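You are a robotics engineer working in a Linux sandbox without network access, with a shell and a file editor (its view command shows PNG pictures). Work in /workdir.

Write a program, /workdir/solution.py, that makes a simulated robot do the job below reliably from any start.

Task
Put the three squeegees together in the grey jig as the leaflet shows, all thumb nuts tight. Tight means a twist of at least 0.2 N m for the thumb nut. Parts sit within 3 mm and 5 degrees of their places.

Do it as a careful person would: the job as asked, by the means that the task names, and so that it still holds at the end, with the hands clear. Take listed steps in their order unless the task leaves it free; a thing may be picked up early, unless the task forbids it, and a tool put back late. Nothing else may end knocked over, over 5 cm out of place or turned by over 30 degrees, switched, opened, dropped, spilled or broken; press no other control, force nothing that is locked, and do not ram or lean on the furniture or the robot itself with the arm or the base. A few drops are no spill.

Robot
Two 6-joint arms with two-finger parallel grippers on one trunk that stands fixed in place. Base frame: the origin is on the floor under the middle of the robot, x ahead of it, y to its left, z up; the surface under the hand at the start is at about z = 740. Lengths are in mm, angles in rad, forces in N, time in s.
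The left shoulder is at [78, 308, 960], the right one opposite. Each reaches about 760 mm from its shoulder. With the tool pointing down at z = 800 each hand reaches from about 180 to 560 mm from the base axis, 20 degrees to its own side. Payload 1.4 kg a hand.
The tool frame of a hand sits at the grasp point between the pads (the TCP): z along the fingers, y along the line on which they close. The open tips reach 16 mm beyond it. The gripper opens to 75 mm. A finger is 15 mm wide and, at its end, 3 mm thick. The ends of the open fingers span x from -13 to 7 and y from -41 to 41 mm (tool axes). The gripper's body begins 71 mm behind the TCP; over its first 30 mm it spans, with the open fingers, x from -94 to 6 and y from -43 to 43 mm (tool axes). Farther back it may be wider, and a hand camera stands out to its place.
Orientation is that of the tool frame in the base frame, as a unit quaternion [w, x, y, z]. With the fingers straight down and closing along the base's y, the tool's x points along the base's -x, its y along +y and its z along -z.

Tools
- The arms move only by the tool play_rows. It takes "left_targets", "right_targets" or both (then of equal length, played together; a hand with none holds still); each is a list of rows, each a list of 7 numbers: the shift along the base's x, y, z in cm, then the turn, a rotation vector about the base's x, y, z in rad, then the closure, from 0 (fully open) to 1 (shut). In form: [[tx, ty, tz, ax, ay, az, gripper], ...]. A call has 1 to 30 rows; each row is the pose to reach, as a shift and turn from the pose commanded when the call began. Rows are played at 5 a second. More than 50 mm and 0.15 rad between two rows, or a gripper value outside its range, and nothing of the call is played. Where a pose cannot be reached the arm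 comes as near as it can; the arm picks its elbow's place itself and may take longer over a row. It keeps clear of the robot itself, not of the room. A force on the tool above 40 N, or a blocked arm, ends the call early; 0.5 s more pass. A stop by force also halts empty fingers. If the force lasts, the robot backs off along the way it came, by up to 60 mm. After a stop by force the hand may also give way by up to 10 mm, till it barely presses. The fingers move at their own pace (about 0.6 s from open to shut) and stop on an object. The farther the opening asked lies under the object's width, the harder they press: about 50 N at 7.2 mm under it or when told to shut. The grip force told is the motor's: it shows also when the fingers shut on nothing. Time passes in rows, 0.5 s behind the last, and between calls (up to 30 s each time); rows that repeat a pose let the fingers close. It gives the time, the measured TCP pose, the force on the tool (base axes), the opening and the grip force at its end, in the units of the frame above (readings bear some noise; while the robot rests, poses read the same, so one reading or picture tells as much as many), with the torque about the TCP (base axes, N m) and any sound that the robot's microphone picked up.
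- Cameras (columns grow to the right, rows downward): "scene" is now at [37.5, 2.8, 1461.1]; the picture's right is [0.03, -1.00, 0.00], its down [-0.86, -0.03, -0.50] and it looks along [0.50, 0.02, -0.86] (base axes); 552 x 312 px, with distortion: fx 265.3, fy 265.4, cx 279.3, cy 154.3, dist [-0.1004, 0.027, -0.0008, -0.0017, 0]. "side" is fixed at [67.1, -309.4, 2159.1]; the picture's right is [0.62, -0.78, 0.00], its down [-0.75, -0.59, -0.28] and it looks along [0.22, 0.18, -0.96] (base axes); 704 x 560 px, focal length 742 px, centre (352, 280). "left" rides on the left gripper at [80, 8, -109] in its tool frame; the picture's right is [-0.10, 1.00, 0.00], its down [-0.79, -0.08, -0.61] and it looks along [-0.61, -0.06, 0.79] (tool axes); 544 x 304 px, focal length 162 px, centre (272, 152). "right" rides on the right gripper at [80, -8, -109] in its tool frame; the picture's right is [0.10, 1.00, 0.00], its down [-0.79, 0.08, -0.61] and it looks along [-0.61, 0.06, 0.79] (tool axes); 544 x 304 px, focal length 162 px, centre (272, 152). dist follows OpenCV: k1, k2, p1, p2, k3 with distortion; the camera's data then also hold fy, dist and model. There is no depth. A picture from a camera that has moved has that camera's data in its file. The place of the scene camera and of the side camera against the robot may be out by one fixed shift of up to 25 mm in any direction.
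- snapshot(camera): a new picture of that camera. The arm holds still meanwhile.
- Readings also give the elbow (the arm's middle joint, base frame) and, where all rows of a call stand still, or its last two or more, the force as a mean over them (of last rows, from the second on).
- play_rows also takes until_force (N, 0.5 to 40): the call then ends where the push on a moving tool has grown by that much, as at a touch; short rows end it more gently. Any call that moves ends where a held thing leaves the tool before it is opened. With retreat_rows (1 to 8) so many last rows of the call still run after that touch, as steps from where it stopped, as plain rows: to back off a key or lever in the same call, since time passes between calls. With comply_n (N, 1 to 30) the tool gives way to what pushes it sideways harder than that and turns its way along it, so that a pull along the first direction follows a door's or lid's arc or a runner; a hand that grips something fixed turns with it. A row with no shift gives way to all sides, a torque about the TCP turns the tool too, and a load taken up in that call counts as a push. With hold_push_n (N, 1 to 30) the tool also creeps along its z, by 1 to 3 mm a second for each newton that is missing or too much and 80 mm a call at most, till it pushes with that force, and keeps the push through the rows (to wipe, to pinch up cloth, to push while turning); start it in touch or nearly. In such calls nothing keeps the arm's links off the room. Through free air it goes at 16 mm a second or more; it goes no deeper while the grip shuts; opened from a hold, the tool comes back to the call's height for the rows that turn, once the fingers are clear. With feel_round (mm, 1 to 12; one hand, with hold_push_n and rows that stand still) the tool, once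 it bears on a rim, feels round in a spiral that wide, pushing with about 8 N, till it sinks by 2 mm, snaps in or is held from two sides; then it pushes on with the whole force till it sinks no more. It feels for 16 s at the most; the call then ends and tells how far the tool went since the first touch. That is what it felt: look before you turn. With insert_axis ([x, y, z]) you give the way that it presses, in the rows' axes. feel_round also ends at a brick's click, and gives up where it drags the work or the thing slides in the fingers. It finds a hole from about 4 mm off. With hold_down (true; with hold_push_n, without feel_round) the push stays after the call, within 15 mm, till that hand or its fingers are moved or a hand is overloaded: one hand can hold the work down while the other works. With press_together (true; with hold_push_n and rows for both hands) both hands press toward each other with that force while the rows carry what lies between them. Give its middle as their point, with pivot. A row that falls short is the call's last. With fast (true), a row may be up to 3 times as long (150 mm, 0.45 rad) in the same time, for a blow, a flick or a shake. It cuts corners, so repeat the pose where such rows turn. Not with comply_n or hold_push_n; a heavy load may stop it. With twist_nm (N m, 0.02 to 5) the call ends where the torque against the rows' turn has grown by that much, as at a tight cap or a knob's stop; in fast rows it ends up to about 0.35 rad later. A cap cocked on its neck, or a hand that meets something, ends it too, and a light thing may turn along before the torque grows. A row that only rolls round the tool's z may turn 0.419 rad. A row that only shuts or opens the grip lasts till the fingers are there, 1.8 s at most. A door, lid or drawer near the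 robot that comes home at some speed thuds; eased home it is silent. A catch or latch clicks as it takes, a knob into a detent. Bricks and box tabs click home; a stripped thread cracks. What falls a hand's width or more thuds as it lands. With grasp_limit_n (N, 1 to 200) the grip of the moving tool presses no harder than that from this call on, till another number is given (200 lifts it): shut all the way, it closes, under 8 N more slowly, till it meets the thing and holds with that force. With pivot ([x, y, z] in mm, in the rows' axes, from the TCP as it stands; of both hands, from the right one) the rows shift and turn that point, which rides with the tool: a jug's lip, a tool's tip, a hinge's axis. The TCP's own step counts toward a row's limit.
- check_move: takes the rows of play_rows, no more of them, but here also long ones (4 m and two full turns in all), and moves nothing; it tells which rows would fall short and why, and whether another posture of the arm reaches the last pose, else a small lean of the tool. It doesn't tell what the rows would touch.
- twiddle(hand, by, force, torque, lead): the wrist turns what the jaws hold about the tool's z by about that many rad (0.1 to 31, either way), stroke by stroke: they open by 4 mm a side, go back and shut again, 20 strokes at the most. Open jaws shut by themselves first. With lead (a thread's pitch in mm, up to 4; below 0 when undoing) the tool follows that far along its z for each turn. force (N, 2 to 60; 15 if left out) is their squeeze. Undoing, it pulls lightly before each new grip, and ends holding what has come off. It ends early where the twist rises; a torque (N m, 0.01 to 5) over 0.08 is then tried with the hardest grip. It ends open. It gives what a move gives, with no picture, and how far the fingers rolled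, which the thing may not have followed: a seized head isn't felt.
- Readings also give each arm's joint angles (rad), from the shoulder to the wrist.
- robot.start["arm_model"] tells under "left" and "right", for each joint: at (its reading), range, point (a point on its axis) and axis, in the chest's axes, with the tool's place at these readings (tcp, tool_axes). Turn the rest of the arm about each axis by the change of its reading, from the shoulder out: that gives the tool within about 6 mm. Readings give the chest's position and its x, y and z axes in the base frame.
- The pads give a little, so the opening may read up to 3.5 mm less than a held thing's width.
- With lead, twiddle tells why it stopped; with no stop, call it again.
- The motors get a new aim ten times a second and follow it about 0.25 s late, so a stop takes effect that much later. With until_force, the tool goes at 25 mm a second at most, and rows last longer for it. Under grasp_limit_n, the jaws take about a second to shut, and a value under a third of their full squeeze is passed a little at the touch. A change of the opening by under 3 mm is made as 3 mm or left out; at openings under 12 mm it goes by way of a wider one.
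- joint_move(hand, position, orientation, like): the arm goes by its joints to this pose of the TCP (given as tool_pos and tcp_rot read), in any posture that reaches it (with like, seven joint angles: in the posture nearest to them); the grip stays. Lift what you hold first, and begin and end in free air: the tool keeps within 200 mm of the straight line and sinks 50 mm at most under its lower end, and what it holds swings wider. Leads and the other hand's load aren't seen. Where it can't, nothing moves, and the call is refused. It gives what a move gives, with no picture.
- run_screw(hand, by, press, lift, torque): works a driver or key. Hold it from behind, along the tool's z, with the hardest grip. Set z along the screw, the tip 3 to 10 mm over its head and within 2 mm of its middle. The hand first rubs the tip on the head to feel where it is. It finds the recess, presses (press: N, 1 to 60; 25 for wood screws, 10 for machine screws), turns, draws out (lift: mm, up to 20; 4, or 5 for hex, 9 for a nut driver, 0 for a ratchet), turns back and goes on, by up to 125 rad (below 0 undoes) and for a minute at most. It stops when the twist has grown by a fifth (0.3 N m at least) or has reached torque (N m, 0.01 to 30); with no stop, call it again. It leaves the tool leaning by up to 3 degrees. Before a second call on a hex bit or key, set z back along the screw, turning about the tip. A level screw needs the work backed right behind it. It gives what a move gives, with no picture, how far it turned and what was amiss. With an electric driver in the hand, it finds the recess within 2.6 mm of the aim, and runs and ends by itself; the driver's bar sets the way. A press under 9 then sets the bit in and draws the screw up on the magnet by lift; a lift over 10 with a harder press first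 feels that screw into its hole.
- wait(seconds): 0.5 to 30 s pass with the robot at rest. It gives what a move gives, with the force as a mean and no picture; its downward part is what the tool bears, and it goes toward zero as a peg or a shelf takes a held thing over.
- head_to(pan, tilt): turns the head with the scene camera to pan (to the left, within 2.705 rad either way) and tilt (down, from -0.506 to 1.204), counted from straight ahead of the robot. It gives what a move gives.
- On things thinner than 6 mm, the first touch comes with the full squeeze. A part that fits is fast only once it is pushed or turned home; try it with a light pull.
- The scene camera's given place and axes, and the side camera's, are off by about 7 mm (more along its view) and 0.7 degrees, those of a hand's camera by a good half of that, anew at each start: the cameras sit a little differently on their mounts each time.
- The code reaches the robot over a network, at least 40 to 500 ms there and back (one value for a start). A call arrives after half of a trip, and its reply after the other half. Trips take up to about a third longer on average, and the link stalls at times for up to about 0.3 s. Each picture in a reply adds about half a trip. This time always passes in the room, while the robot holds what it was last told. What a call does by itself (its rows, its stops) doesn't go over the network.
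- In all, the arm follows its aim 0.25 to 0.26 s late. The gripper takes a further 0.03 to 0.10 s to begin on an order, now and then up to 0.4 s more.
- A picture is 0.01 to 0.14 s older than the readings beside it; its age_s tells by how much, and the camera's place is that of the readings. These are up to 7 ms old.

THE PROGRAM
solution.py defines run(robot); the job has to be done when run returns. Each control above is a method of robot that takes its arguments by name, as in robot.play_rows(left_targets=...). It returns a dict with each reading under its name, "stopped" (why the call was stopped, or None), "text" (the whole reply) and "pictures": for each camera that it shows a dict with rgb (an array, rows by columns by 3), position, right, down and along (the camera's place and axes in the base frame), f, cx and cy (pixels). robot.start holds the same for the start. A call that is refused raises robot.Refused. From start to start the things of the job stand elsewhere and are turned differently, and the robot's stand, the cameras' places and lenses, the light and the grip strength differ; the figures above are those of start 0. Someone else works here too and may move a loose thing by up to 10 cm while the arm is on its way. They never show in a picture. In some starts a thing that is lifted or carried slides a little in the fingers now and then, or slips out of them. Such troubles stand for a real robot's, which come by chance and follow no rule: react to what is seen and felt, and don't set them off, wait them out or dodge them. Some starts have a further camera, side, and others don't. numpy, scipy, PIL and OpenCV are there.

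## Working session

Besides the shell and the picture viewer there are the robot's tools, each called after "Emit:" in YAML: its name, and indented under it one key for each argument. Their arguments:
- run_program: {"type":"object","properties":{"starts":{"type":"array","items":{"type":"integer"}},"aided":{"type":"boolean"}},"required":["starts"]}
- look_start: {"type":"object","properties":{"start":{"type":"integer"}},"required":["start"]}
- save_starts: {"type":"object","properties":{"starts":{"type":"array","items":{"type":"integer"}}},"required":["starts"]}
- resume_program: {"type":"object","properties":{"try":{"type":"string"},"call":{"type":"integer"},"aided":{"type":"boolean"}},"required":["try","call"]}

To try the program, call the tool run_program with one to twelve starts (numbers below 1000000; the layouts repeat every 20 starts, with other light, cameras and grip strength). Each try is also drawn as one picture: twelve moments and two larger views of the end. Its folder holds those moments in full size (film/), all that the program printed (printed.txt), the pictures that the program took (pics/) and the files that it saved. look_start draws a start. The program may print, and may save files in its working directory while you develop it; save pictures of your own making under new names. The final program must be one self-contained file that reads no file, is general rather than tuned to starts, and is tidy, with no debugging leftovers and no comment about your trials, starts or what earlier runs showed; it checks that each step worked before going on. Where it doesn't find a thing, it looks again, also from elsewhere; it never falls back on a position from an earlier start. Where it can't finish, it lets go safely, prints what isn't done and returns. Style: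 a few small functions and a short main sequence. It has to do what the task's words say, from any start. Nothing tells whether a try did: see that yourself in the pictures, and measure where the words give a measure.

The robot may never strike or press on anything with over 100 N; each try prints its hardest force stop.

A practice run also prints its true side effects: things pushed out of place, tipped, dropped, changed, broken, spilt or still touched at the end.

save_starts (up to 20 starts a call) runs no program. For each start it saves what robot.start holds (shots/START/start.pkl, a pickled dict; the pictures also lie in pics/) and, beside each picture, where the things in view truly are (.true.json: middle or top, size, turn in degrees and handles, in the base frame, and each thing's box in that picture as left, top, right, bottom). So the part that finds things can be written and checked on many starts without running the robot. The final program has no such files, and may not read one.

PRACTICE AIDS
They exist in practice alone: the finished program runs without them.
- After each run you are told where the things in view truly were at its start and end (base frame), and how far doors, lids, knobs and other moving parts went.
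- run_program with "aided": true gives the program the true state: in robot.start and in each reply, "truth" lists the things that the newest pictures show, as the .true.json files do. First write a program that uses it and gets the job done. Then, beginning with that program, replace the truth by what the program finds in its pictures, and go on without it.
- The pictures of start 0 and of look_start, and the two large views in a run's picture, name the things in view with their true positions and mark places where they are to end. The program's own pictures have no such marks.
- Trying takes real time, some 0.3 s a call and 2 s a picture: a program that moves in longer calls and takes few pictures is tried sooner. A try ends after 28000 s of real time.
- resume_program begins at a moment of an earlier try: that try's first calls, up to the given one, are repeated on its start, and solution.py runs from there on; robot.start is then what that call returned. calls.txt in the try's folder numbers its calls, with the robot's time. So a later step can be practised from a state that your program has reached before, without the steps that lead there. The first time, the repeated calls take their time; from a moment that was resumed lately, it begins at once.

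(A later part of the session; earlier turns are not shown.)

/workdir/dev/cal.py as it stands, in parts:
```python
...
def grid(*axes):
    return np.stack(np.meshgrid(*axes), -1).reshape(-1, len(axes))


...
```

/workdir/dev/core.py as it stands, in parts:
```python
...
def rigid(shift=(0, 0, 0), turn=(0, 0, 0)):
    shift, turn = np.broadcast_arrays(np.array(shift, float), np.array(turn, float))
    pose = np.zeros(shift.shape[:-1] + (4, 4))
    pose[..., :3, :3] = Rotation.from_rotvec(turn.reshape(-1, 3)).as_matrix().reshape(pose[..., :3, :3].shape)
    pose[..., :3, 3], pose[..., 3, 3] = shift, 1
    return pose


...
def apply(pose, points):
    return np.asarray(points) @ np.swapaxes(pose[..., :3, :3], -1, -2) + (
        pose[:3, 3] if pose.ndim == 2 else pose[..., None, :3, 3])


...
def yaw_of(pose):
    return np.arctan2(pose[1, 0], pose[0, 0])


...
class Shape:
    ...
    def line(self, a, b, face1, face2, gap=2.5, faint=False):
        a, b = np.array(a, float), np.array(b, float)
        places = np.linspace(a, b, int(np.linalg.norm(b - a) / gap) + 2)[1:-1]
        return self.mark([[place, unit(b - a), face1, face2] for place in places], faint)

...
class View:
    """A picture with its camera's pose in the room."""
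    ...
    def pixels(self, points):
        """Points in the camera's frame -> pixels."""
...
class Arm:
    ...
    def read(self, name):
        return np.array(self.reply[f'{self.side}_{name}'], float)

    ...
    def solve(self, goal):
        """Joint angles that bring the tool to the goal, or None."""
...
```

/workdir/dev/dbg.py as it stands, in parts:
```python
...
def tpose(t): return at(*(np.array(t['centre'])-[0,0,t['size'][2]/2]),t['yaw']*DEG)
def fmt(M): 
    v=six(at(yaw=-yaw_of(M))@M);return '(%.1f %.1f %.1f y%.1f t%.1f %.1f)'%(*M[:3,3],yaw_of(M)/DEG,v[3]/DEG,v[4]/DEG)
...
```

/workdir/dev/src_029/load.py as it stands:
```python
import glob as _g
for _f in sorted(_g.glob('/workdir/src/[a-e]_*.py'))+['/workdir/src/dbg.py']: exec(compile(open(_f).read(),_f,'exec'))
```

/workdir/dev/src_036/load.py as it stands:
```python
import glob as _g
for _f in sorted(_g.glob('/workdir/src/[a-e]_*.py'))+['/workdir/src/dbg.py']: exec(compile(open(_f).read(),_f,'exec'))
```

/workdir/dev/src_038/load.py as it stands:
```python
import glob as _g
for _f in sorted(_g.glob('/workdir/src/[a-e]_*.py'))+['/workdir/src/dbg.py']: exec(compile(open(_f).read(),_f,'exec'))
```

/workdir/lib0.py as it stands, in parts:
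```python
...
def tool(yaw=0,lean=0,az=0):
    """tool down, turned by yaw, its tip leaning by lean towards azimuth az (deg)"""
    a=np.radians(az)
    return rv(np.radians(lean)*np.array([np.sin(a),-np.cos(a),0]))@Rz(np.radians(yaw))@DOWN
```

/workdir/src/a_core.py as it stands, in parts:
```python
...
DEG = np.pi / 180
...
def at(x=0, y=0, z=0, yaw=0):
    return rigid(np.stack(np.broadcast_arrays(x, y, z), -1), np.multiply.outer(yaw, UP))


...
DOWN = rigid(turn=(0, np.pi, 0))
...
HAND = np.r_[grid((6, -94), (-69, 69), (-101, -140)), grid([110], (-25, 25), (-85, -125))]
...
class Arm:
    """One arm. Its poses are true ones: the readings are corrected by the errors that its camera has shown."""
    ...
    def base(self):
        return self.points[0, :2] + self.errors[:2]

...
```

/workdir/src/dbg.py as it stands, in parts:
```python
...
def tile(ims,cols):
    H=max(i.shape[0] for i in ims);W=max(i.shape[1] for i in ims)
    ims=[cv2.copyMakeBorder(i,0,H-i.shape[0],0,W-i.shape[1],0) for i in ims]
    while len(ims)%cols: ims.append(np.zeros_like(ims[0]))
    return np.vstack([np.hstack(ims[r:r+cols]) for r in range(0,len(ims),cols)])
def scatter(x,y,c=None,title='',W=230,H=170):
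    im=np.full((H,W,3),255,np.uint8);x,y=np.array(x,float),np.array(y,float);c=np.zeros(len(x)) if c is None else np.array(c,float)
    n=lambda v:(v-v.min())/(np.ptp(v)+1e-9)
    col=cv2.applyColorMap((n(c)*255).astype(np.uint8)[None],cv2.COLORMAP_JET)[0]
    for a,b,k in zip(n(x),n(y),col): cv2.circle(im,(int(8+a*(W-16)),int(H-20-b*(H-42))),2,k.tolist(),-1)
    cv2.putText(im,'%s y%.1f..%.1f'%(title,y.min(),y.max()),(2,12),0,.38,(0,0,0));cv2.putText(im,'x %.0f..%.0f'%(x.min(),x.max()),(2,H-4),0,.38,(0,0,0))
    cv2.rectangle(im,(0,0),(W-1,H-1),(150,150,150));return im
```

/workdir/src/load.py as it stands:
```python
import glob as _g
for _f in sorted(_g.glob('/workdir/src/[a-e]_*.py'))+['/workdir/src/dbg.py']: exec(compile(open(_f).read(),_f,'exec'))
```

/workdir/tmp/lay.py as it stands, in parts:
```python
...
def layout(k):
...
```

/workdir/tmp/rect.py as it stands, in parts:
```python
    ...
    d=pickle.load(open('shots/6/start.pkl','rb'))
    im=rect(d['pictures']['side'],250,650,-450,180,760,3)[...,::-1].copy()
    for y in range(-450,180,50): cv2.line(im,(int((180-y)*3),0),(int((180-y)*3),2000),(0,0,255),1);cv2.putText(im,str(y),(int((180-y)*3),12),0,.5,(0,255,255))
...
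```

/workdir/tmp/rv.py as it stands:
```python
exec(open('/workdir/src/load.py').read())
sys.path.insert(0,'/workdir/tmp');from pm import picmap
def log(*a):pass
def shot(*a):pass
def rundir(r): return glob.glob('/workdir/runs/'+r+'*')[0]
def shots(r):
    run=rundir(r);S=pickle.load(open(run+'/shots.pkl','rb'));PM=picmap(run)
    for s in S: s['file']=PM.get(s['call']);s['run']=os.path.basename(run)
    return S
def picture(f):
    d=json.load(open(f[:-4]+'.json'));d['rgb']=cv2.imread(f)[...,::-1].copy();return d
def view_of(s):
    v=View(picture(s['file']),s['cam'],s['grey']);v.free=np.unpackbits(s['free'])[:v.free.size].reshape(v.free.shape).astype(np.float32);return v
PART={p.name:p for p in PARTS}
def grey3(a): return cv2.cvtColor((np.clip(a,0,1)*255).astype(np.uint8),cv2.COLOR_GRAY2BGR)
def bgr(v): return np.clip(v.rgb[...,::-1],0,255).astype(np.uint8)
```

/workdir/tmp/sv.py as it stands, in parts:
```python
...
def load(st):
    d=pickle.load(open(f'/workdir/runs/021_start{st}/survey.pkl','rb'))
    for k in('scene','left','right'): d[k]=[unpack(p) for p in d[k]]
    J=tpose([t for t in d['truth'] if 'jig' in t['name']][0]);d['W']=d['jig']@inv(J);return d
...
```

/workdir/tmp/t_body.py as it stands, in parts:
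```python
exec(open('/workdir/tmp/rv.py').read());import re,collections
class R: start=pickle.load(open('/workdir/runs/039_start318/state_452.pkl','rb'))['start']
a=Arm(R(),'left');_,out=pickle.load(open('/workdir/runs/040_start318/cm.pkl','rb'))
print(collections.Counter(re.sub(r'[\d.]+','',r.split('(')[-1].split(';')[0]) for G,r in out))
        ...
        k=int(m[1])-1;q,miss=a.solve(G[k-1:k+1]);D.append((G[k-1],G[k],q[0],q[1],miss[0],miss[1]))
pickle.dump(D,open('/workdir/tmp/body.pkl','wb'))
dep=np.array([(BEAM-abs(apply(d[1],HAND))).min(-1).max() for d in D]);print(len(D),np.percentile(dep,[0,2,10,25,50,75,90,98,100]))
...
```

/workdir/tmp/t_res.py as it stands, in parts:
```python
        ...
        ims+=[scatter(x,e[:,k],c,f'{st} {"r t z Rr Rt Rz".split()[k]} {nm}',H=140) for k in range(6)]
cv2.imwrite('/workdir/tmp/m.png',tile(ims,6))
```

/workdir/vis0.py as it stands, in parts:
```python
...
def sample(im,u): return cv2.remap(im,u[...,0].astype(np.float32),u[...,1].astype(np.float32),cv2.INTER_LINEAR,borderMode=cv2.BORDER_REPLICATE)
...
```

View /workdir/runs/042_start318/film.png

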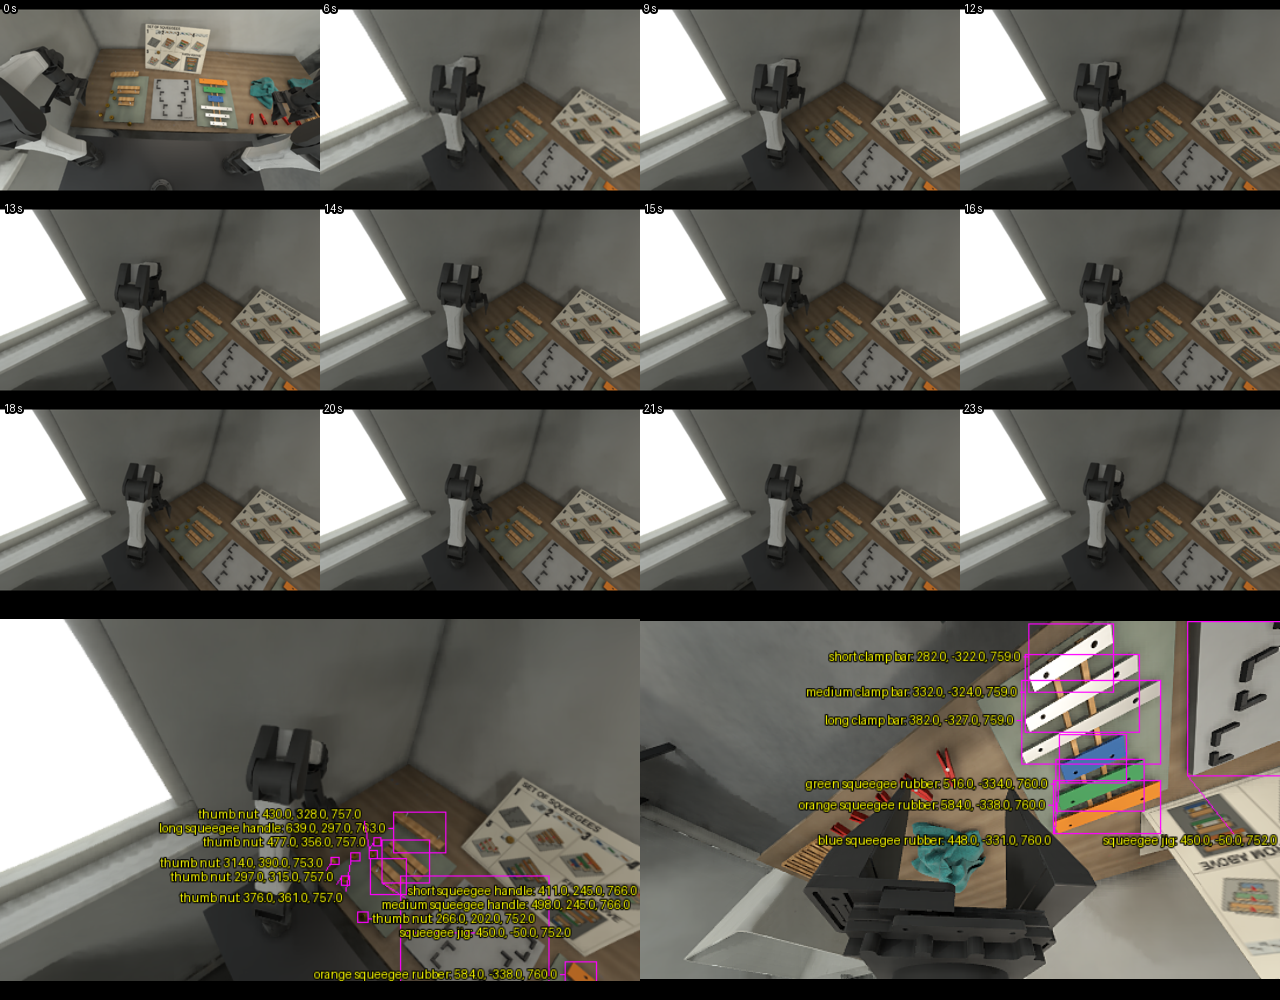

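```bash
cd /workdir && cat > tmp/t_wall.py <<'E'
exec(open('/workdir/tmp/rv.py').read())
ims=[]
for k in range(20):
    st=pickle.load(open('/workdir/shots/%d/start.pkl'%k,'rb'));v=View(st['pictures']['scene'])
    xs,ys=np.arange(950,100,-4.),np.arange(1000,-1001,-4.)
    P=grid(xs,ys,[740]).reshape(len(xs),len(ys),3);im=np.clip(sample(v.rgb,v.pixels(P))[...,::-1]*1.3,0,255).astype(np.uint8).copy()
    for y in(-700,-600,-500,500,600,700): cv2.line(im,(int((1000-y)/4),0),(int((1000-y)/4),25),(0,255,255),1)
    cv2.putText(im,str(k),(240,205),0,.6,(0,255,255));ims.append(im)
cv2.imwrite('/workdir/tmp/m.png',tile(ims,3))
E
python3 tmp/t_wall.py
```

```text
(no output)
```

View /workdir/tmp/m.png

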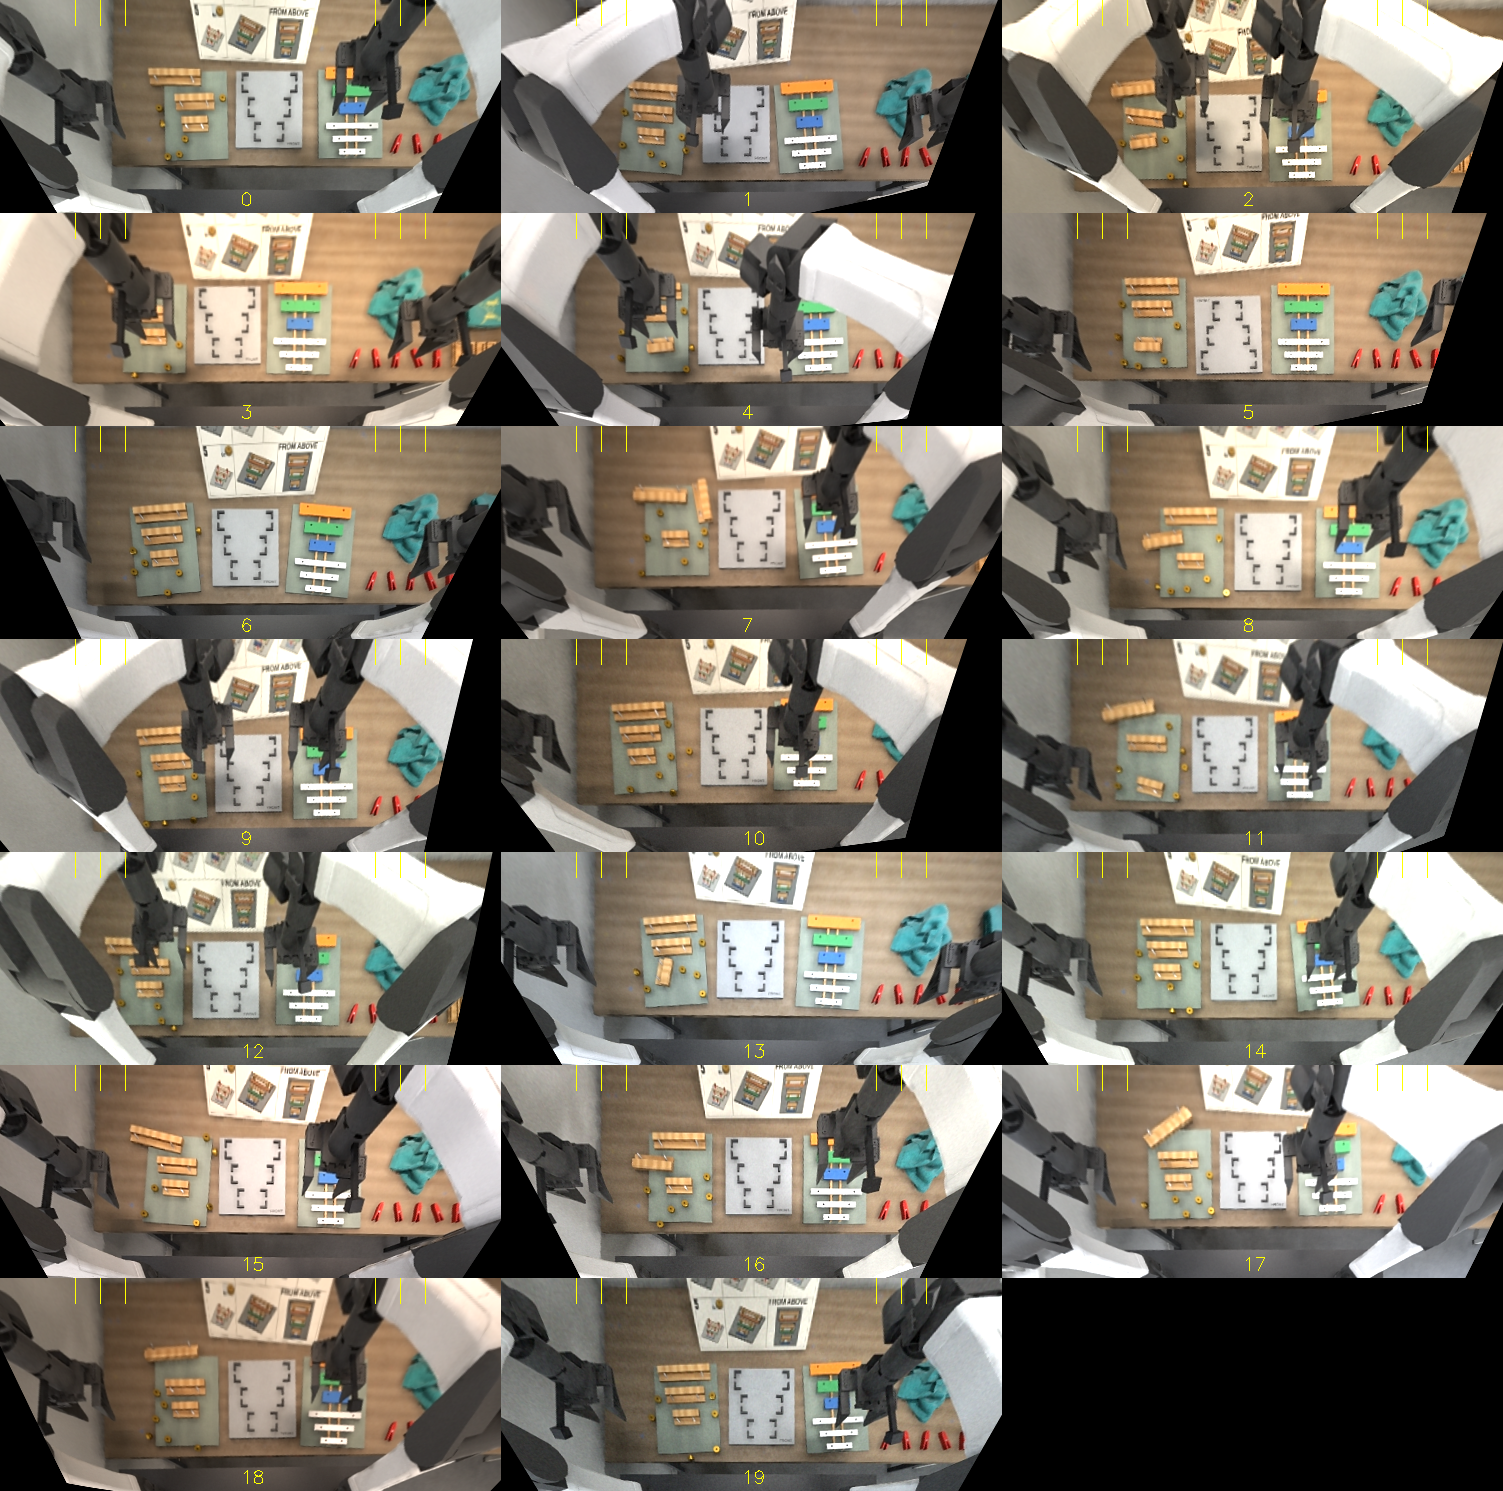

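```bash
cd /workdir && cat tmp/lay.py; cat > tmp/t_wall2.py <<'E'
exec(open('/workdir/tmp/rv.py').read());exec(open('/workdir/tmp/lay.py').read())
for k in range(20):
    st=pickle.load(open('/workdir/shots/%d/start.pkl'%k,'rb'));v=View(st['pictures']['scene'])
    xs,ys=np.arange(300,800,4.),np.arange(400,900,2.)
    P=grid(xs,ys,[740]).reshape(len(xs),len(ys),3);c=sample(v.rgb,v.pixels(P));w=np.log((c[...,0]+5)/(c[...,2]+5));d=np.clip(w[:,:-6]-w[:,6:],0,.2)
    J=tpose([t for t in layout(k) if 'jig' in t['name']][0]);e=[ys[3+d[s].sum(0).argmax()] for s in (slice(0,50),slice(75,125),slice(None))]
    print(k,e,round(J[1,3]),round(yaw_of(J)/DEG),round(e[2]-J[1,3]),'max nut y',max(t['centre'][1] for t in layout(k) if 'nut' in t['name'])-J[1,3])
st=pickle.load(open('/workdir/runs/039_start318/state_452.pkl','rb'))
class R: start=st['start']
a=Arm(R(),'left');a.errors=st['arms'][0][0]
G=at(305.8,393.7,835.5,90*DEG)@rigid(turn=(0,35*DEG,0))@DOWN;P=at(260,1.6*a.base[1],960,.7)@DOWN
import re
for q,l in zip(np.linspace(a.solve(P)[0],a.solve(G)[0],13),open('/workdir/runs/042_start318/printed.txt')):
    d=np.array(re.search(r'\[(.*?)\]',l)[1].split(),float)*DEG;T=a.tool(q+d);H=apply(T,HAND);print(l[:6],H[:,1].max().round(),H[:,1].argmax(),apply(T,[80,8,-109])[1].round(),apply(T,[-44,0,-240])[1].round(),'cmd',apply(a.tool(q),HAND)[:,1].max().round())
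E
python3 tmp/t_wall2.py
```

```text
import json,glob
def layout(k):
    T={}
    for s in (k,k+20):
      for f in sorted(glob.glob('/workdir/shots/%d/pics/*.true.json'%s)):
        for t in json.load(open(f))['things']:
            key=(t['name'],)+((round(t['centre'][0]/12),round(t['centre'][1]/12)) if 'nut' in t['name'] else ())
            if s==k: T.setdefault(key,t)
    return list(T.values())
0 [np.float64(554.0), np.float64(552.0), np.float64(550.0)] -50 -90 600 max nut y 433.0
1 [np.float64(460.0), np.float64(486.0), np.float64(466.0)] 50 -90 416 max nut y 434.0
2 [np.float64(492.0), np.float64(530.0), np.float64(530.0)] 100 -90 430 max nut y 416.0
3 [np.float64(712.0), np.float64(712.0), np.float64(712.0)] 100 -90 612 max nut y 420.0
4 [np.float64(702.0), np.float64(702.0), np.float64(702.0)] 100 -90 602 max nut y 434.0
5 [np.float64(468.0), np.float64(718.0), np.float64(716.0)] 110 92 606 max nut y 429.0
6 [np.float64(652.0), np.float64(658.0), np.float64(656.0)] 0 -90 656 max nut y 432.0
7 [np.float64(628.0), np.float64(630.0), np.float64(630.0)] 0 -90 630 max nut y 432.0
8 [np.float64(574.0), np.float64(568.0), np.float64(570.0)] -50 -90 620 max nut y 430.0
9 [np.float64(500.0), np.float64(472.0), np.float64(500.0)] 0 -90 500 max nut y 432.0
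10 [np.float64(698.0), np.float64(700.0), np.float64(700.0)] 50 -90 650 max nut y 402.0
11 [np.float64(728.0), np.float64(728.0), np.float64(728.0)] 100 -90 628 max nut y 420.0
12 [np.float64(544.0), np.float64(676.0), np.float64(538.0)] 100 -90 438 max nut y 413.0
13 [np.float64(628.0), np.float64(628.0), np.float64(628.0)] 0 -90 628 max nut y 444.0
14 [np.float64(668.0), np.float64(668.0), np.float64(668.0)] 0 -90 668 max nut y 412.0
15 [np.float64(628.0), np.float64(624.0), np.float64(626.0)] 0 -90 626 max nut y 416.0
16 [np.float64(602.0), np.float64(600.0), np.float64(602.0)] -50 -90 652 max nut y 433.0
17 [np.float64(624.0), np.float64(624.0), np.float64(624.0)] 0 -90 624 max nut y 425.0
18 [np.float64(580.0), np.float64(588.0), np.float64(584.0)] -50 -90 634 max nut y 440.0
19 [np.float64(590.0), np.float64(586.0), np.float64(588.0)] -50 -90 638 max nut y 434.0
0 ok [ 591.0 6 433.0 506.0 cmd 592.0
1 ok [ 594.0 7 428.0 515.0 cmd 594.0
2 BLK  594.0 7 427.0 516.0 cmd 595.0
3 BLK  592.0 7 422.0 519.0 cmd 595.0
4 BLK  590.0 7 415.0 524.0 cmd 594.0
5 BLK  589.0 7 412.0 525.0 cmd 592.0
6 BLK  584.0 7 403.0 533.0 cmd 589.0
7 BLK  581.0 7 398.0 536.0 cmd 584.0
8 BLK  577.0 7 394.0 540.0 cmd 579.0
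9 BLK  570.0 7 389.0 547.0 cmd 574.0
10 BLK 566.0 7 388.0 550.0 cmd 567.0
11 BLK 559.0 7 386.0 555.0 cmd 559.0
12 BLK 558.0 7 385.0 555.0 cmd 551.0
```

```bash
cd /workdir && cat > tmp/t_body2.py <<'E'
exec(open('/workdir/tmp/rv.py').read());import re,collections
class R: start=pickle.load(open('/workdir/runs/039_start318/state_452.pkl','rb'))['start']
a=Arm(R(),'left');print(a.points,a.axes,a.range,a.rest)
_,out=pickle.load(open('/workdir/runs/040_start318/cm.pkl','rb'))
print(collections.Counter(re.sub(r'[\d.]+','',r.split('(')[-1].split(';')[0]) for G,r in out));print([r for G,r in out if 'body' in r][:2])
D=pickle.load(open('tmp/body.pkl','rb'));G=np.array([d[1] for d in D]);Q=np.array([d[3] for d in D])
cam=apply(G,[[95,0,-105]])[:,0];tip=apply(G,[[0,0,10]])[:,0];body=apply(G,[[-44,0,-120]])[:,0]
ims=[]
for n,p in(('cam',cam),('tip',tip),('body',body)):
    r=norm(p[:,:2]-a.base,axis=1);roll=abs(Q[:,5])
    ims+=[scatter(p[:,1],p[:,0],roll,n+' x vs y',420,300),scatter(p[:,0],p[:,2],roll,n+' z vs x',420,300),scatter(r,p[:,2],roll,n+' z vs r',420,300)]
cv2.imwrite('tmp/m.png',tile(ims,3))
E
python3 tmp/t_body2.py
```

```text
[[  60.   300.2  919.1]
 [  78.4  308.1  960. ]
 [ 101.4  318.1 1222.8]
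 [ 331.8  417.8 1197.8]
 [ 368.   433.5 1123.8]
 [ 331.6  418.  1088.5]] [[ 0.    0.   -1.  ]
 [-0.4   0.92  0.  ]
 [-0.4   0.92  0.  ]
 [-0.4   0.92  0.  ]
 [ 0.92  0.4  -0.  ]
 [ 0.   -0.01  1.  ]] [[-2.58  3.02]
 [-1.54  2.06]
 [ 0.4   3.05]
 [-1.54  1.54]
 [ 0.03  3.11]
 [-2.06  2.06]] [[ -1.    -0.    -0.   287.3 ]
 [ -0.     1.     0.01 418.5 ]
 [  0.     0.01  -1.   957.6 ]
 [  0.     0.     0.     1.  ]]
Counter({"row : the arm would meet the robot's body": 746, ' is at the shoulder)': 154})
["row 21, 22, 23, 24, 25, 26, 27, 28, 29 (row 21: the arm would meet the robot's body; short by 5.0 mm and 0.0 rad; no clear posture reaches the last pose from here)", "row 24, 25, 26, 27, 28, 29 (row 24: the arm would meet the robot's body; short by 4.0 mm and 0.0 rad; no clear posture reaches the last pose from here)"]
```

View /workdir/tmp/m.png

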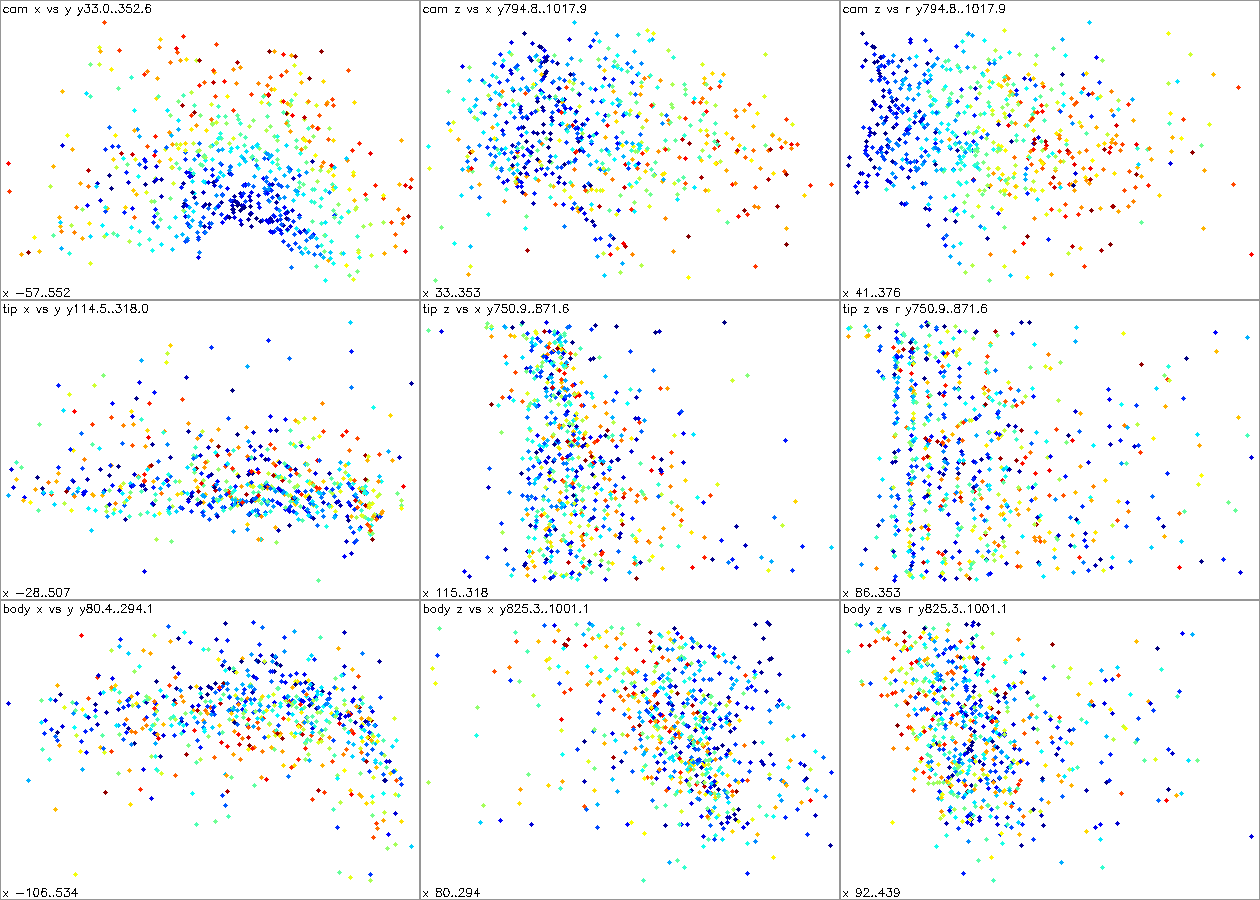

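```bash
cd /workdir && cat > tmp/t_body3.py <<'E'
exec(open('/workdir/tmp/rv.py').read())
D=pickle.load(open('tmp/body.pkl','rb'));G=np.array([(d[0]+d[1])/2 for d in D]);Q=np.array([d[3] for d in D]);base=np.array([60,300.2])
ok=np.array([norm(d[0][:2,3]-base)<335 for d in D])&(Q[:,2]<2.95)&(abs(Q[:,3])<1.5);print(ok.sum());G=G[ok];Q=Q[ok]
def spheres(p):
    S=p[4:].reshape(-1,4);return np.r_[S,S*[1,-1,1,1]]
def clear(p,G,each=False):
    S=spheres(p);P=apply(G,S[:,:3]);d=abs(P)-p[:3];box=norm(np.maximum(d,0),axis=-1)+np.minimum(d.max(-1),0);col=norm(P[...,:2]-base,axis=-1)-p[3]
    c=np.minimum(box,col)-S[:,3];return (c,box<col) if each else c.min(-1)
p0=np.r_[135,400,880,30, 0,20,5,12, -10,25,-30,22, -25,35,-75,32,-65,30,-95,30, -25,45,-115,30,-65,40,-120,30, 45,0,-105,22, 90,0,-112,25].astype(float)
def res(p):
    c=clear(p,G);return np.r_[np.where(c>0,c,c*.6),(p-p0)*.25]
r=least_squares(res,p0,loss='soft_l1',f_scale=4);p=r.x.round();print(p[:4],p[4:].reshape(-1,4));c=clear(p,G);print(np.percentile(c,[0,1,5,25,50,75,95,99,100]))
e,b=clear(p,G,True);k=e.argmin(1);print(np.bincount(k%(len(e[0])//2)),(~b[np.arange(len(k)),k]).sum())
for i in np.argsort(-c)[:8]: print(round(c[i]),fmt(G[i]@DOWN),np.round(Q[i]/DEG))
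E
python3 tmp/t_body3.py
```

```text
641
[154. 424. 856.  48.] [[   0.   19.    9.   16.]
 [ -15.   14.  -29.   36.]
 [  -8.   28.  -57.   30.]
 [ -76.   28.  -63.   30.]
 [ -19.   28. -118.   21.]
 [ -65.   32. -129.   25.]
 [  41.   -0. -111.   15.]
 [  93.   -5. -123.   20.]]
[-22.8  -16.16  -9.28  -4.34  -1.62   0.9    4.15   8.7   14.15]
[205 131 152  62   4   3   1  83] 57
14 (222.8 364.5 835.9 y56.1 t-18.8 4.8) [-44.  -3. 146.  37.  71.  13.]
10 (208.6 173.9 842.5 y15.2 t-39.6 -10.5) [  7. -26. 168.  12.  57.  26.]
10 (229.9 373.4 768.1 y68.0 t6.3 -34.1) [ -4.   2. 163.   5. 123.  63.]
9 (224.9 294.0 826.8 y14.7 t-5.3 2.7) [ -6.  -1. 144.  39.  84.   9.]
9 (228.2 223.1 857.8 y-10.7 t11.6 -26.1) [ 39. -24. 153.  33. 113.  28.]
9 (185.9 498.7 824.4 y-48.0 t30.8 -12.4) [ -62.  -22.  167.    9.   69. -102.]
9 (214.7 291.1 848.7 y21.8 t-1.7 1.8) [ -4.  -8. 144.  45.  88.  18.]
8 (162.0 466.4 874.5 y107.8 t-34.8 -8.2) [-89. -26. 156.  30.  60.  21.]
```

```bash
cd /workdir && cat > tmp/t_body4.py <<'E'
exec(open('/workdir/tmp/rv.py').read())
D=pickle.load(open('tmp/body.pkl','rb'));G=np.array([(d[0]+d[1])/2 for d in D]);Q=np.array([d[3] for d in D]);base=np.array([60,300.2])
ok=np.array([norm(d[0][:2,3]-base)<335 for d in D])&(Q[:,2]<2.95)&(abs(Q[:,3])<1.5);print(ok.sum());G=G[ok];Q=Q[ok]
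def clear(p,G):
    S=p[4:].reshape(-1,3);S=np.r_[S,S*[1,-1,1]];P=apply(G,S);box=norm(np.maximum(abs(P)-p[:3],0),axis=-1);col=norm(P[...,:2]-base,axis=-1)-p[3]
    return np.minimum(box,col).min(-1)-25
p0=np.r_[154,424,856,48, 0,10,0, -10,25,-30, -8,33,-60, -80,33,-60, 88,0,-123].astype(float)
def res(p):
    c=clear(p,G);return np.r_[np.where(c>0,c*3,c*.5),(p-p0)*.2]
r=least_squares(res,p0,loss='soft_l1',f_scale=6);p=r.x.round();print(p[:4],p[4:].reshape(-1,3));c=clear(p,G);print(np.percentile(c,[0,1,5,25,50,75,95,99,100]))
for i in np.argsort(-c)[:8]: print(round(c[i]),fmt(G[i]@DOWN),np.round(Q[i]/DEG))
E
python3 tmp/t_body4.py
```

```text
641
[160. 431. 856.  56.] [[  -7.   10.   -1.]
 [ -18.   25.  -33.]
 [  -9.   29.  -55.]
 [ -79.   28.  -60.]
 [  85.    4. -122.]]
[-28.83 -23.96 -15.81  -7.09  -4.38  -1.38   2.     4.26  34.4 ]
34 (285.7 143.1 767.0 y-90.9 t36.4 22.9) [ 64.  35. 134.  11. 133. -34.]
13 (251.4 102.8 794.7 y-84.6 t35.0 25.2) [ 71.  38. 118.  41. 130. -16.]
8 (222.8 364.5 835.9 y56.1 t-18.8 4.8) [-44.  -3. 146.  37.  71.  13.]
6 (185.9 498.7 824.4 y-48.0 t30.8 -12.4) [ -62.  -22.  167.    9.   69. -102.]
4 (186.5 347.2 866.5 y-18.1 t10.7 29.3) [  5.  11. 134.  62. 107. -12.]
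4 (184.9 295.4 856.3 y12.1 t-3.3 20.2) [ -7.   5. 137.  58.  85.   5.]
4 (194.6 290.0 831.5 y-50.7 t-4.1 -3.8) [ 10. -15. 153.  42.  84. -41.]
4 (224.9 294.0 826.8 y14.7 t-5.3 2.7) [ -6.  -1. 144.  39.  84.   9.]
```

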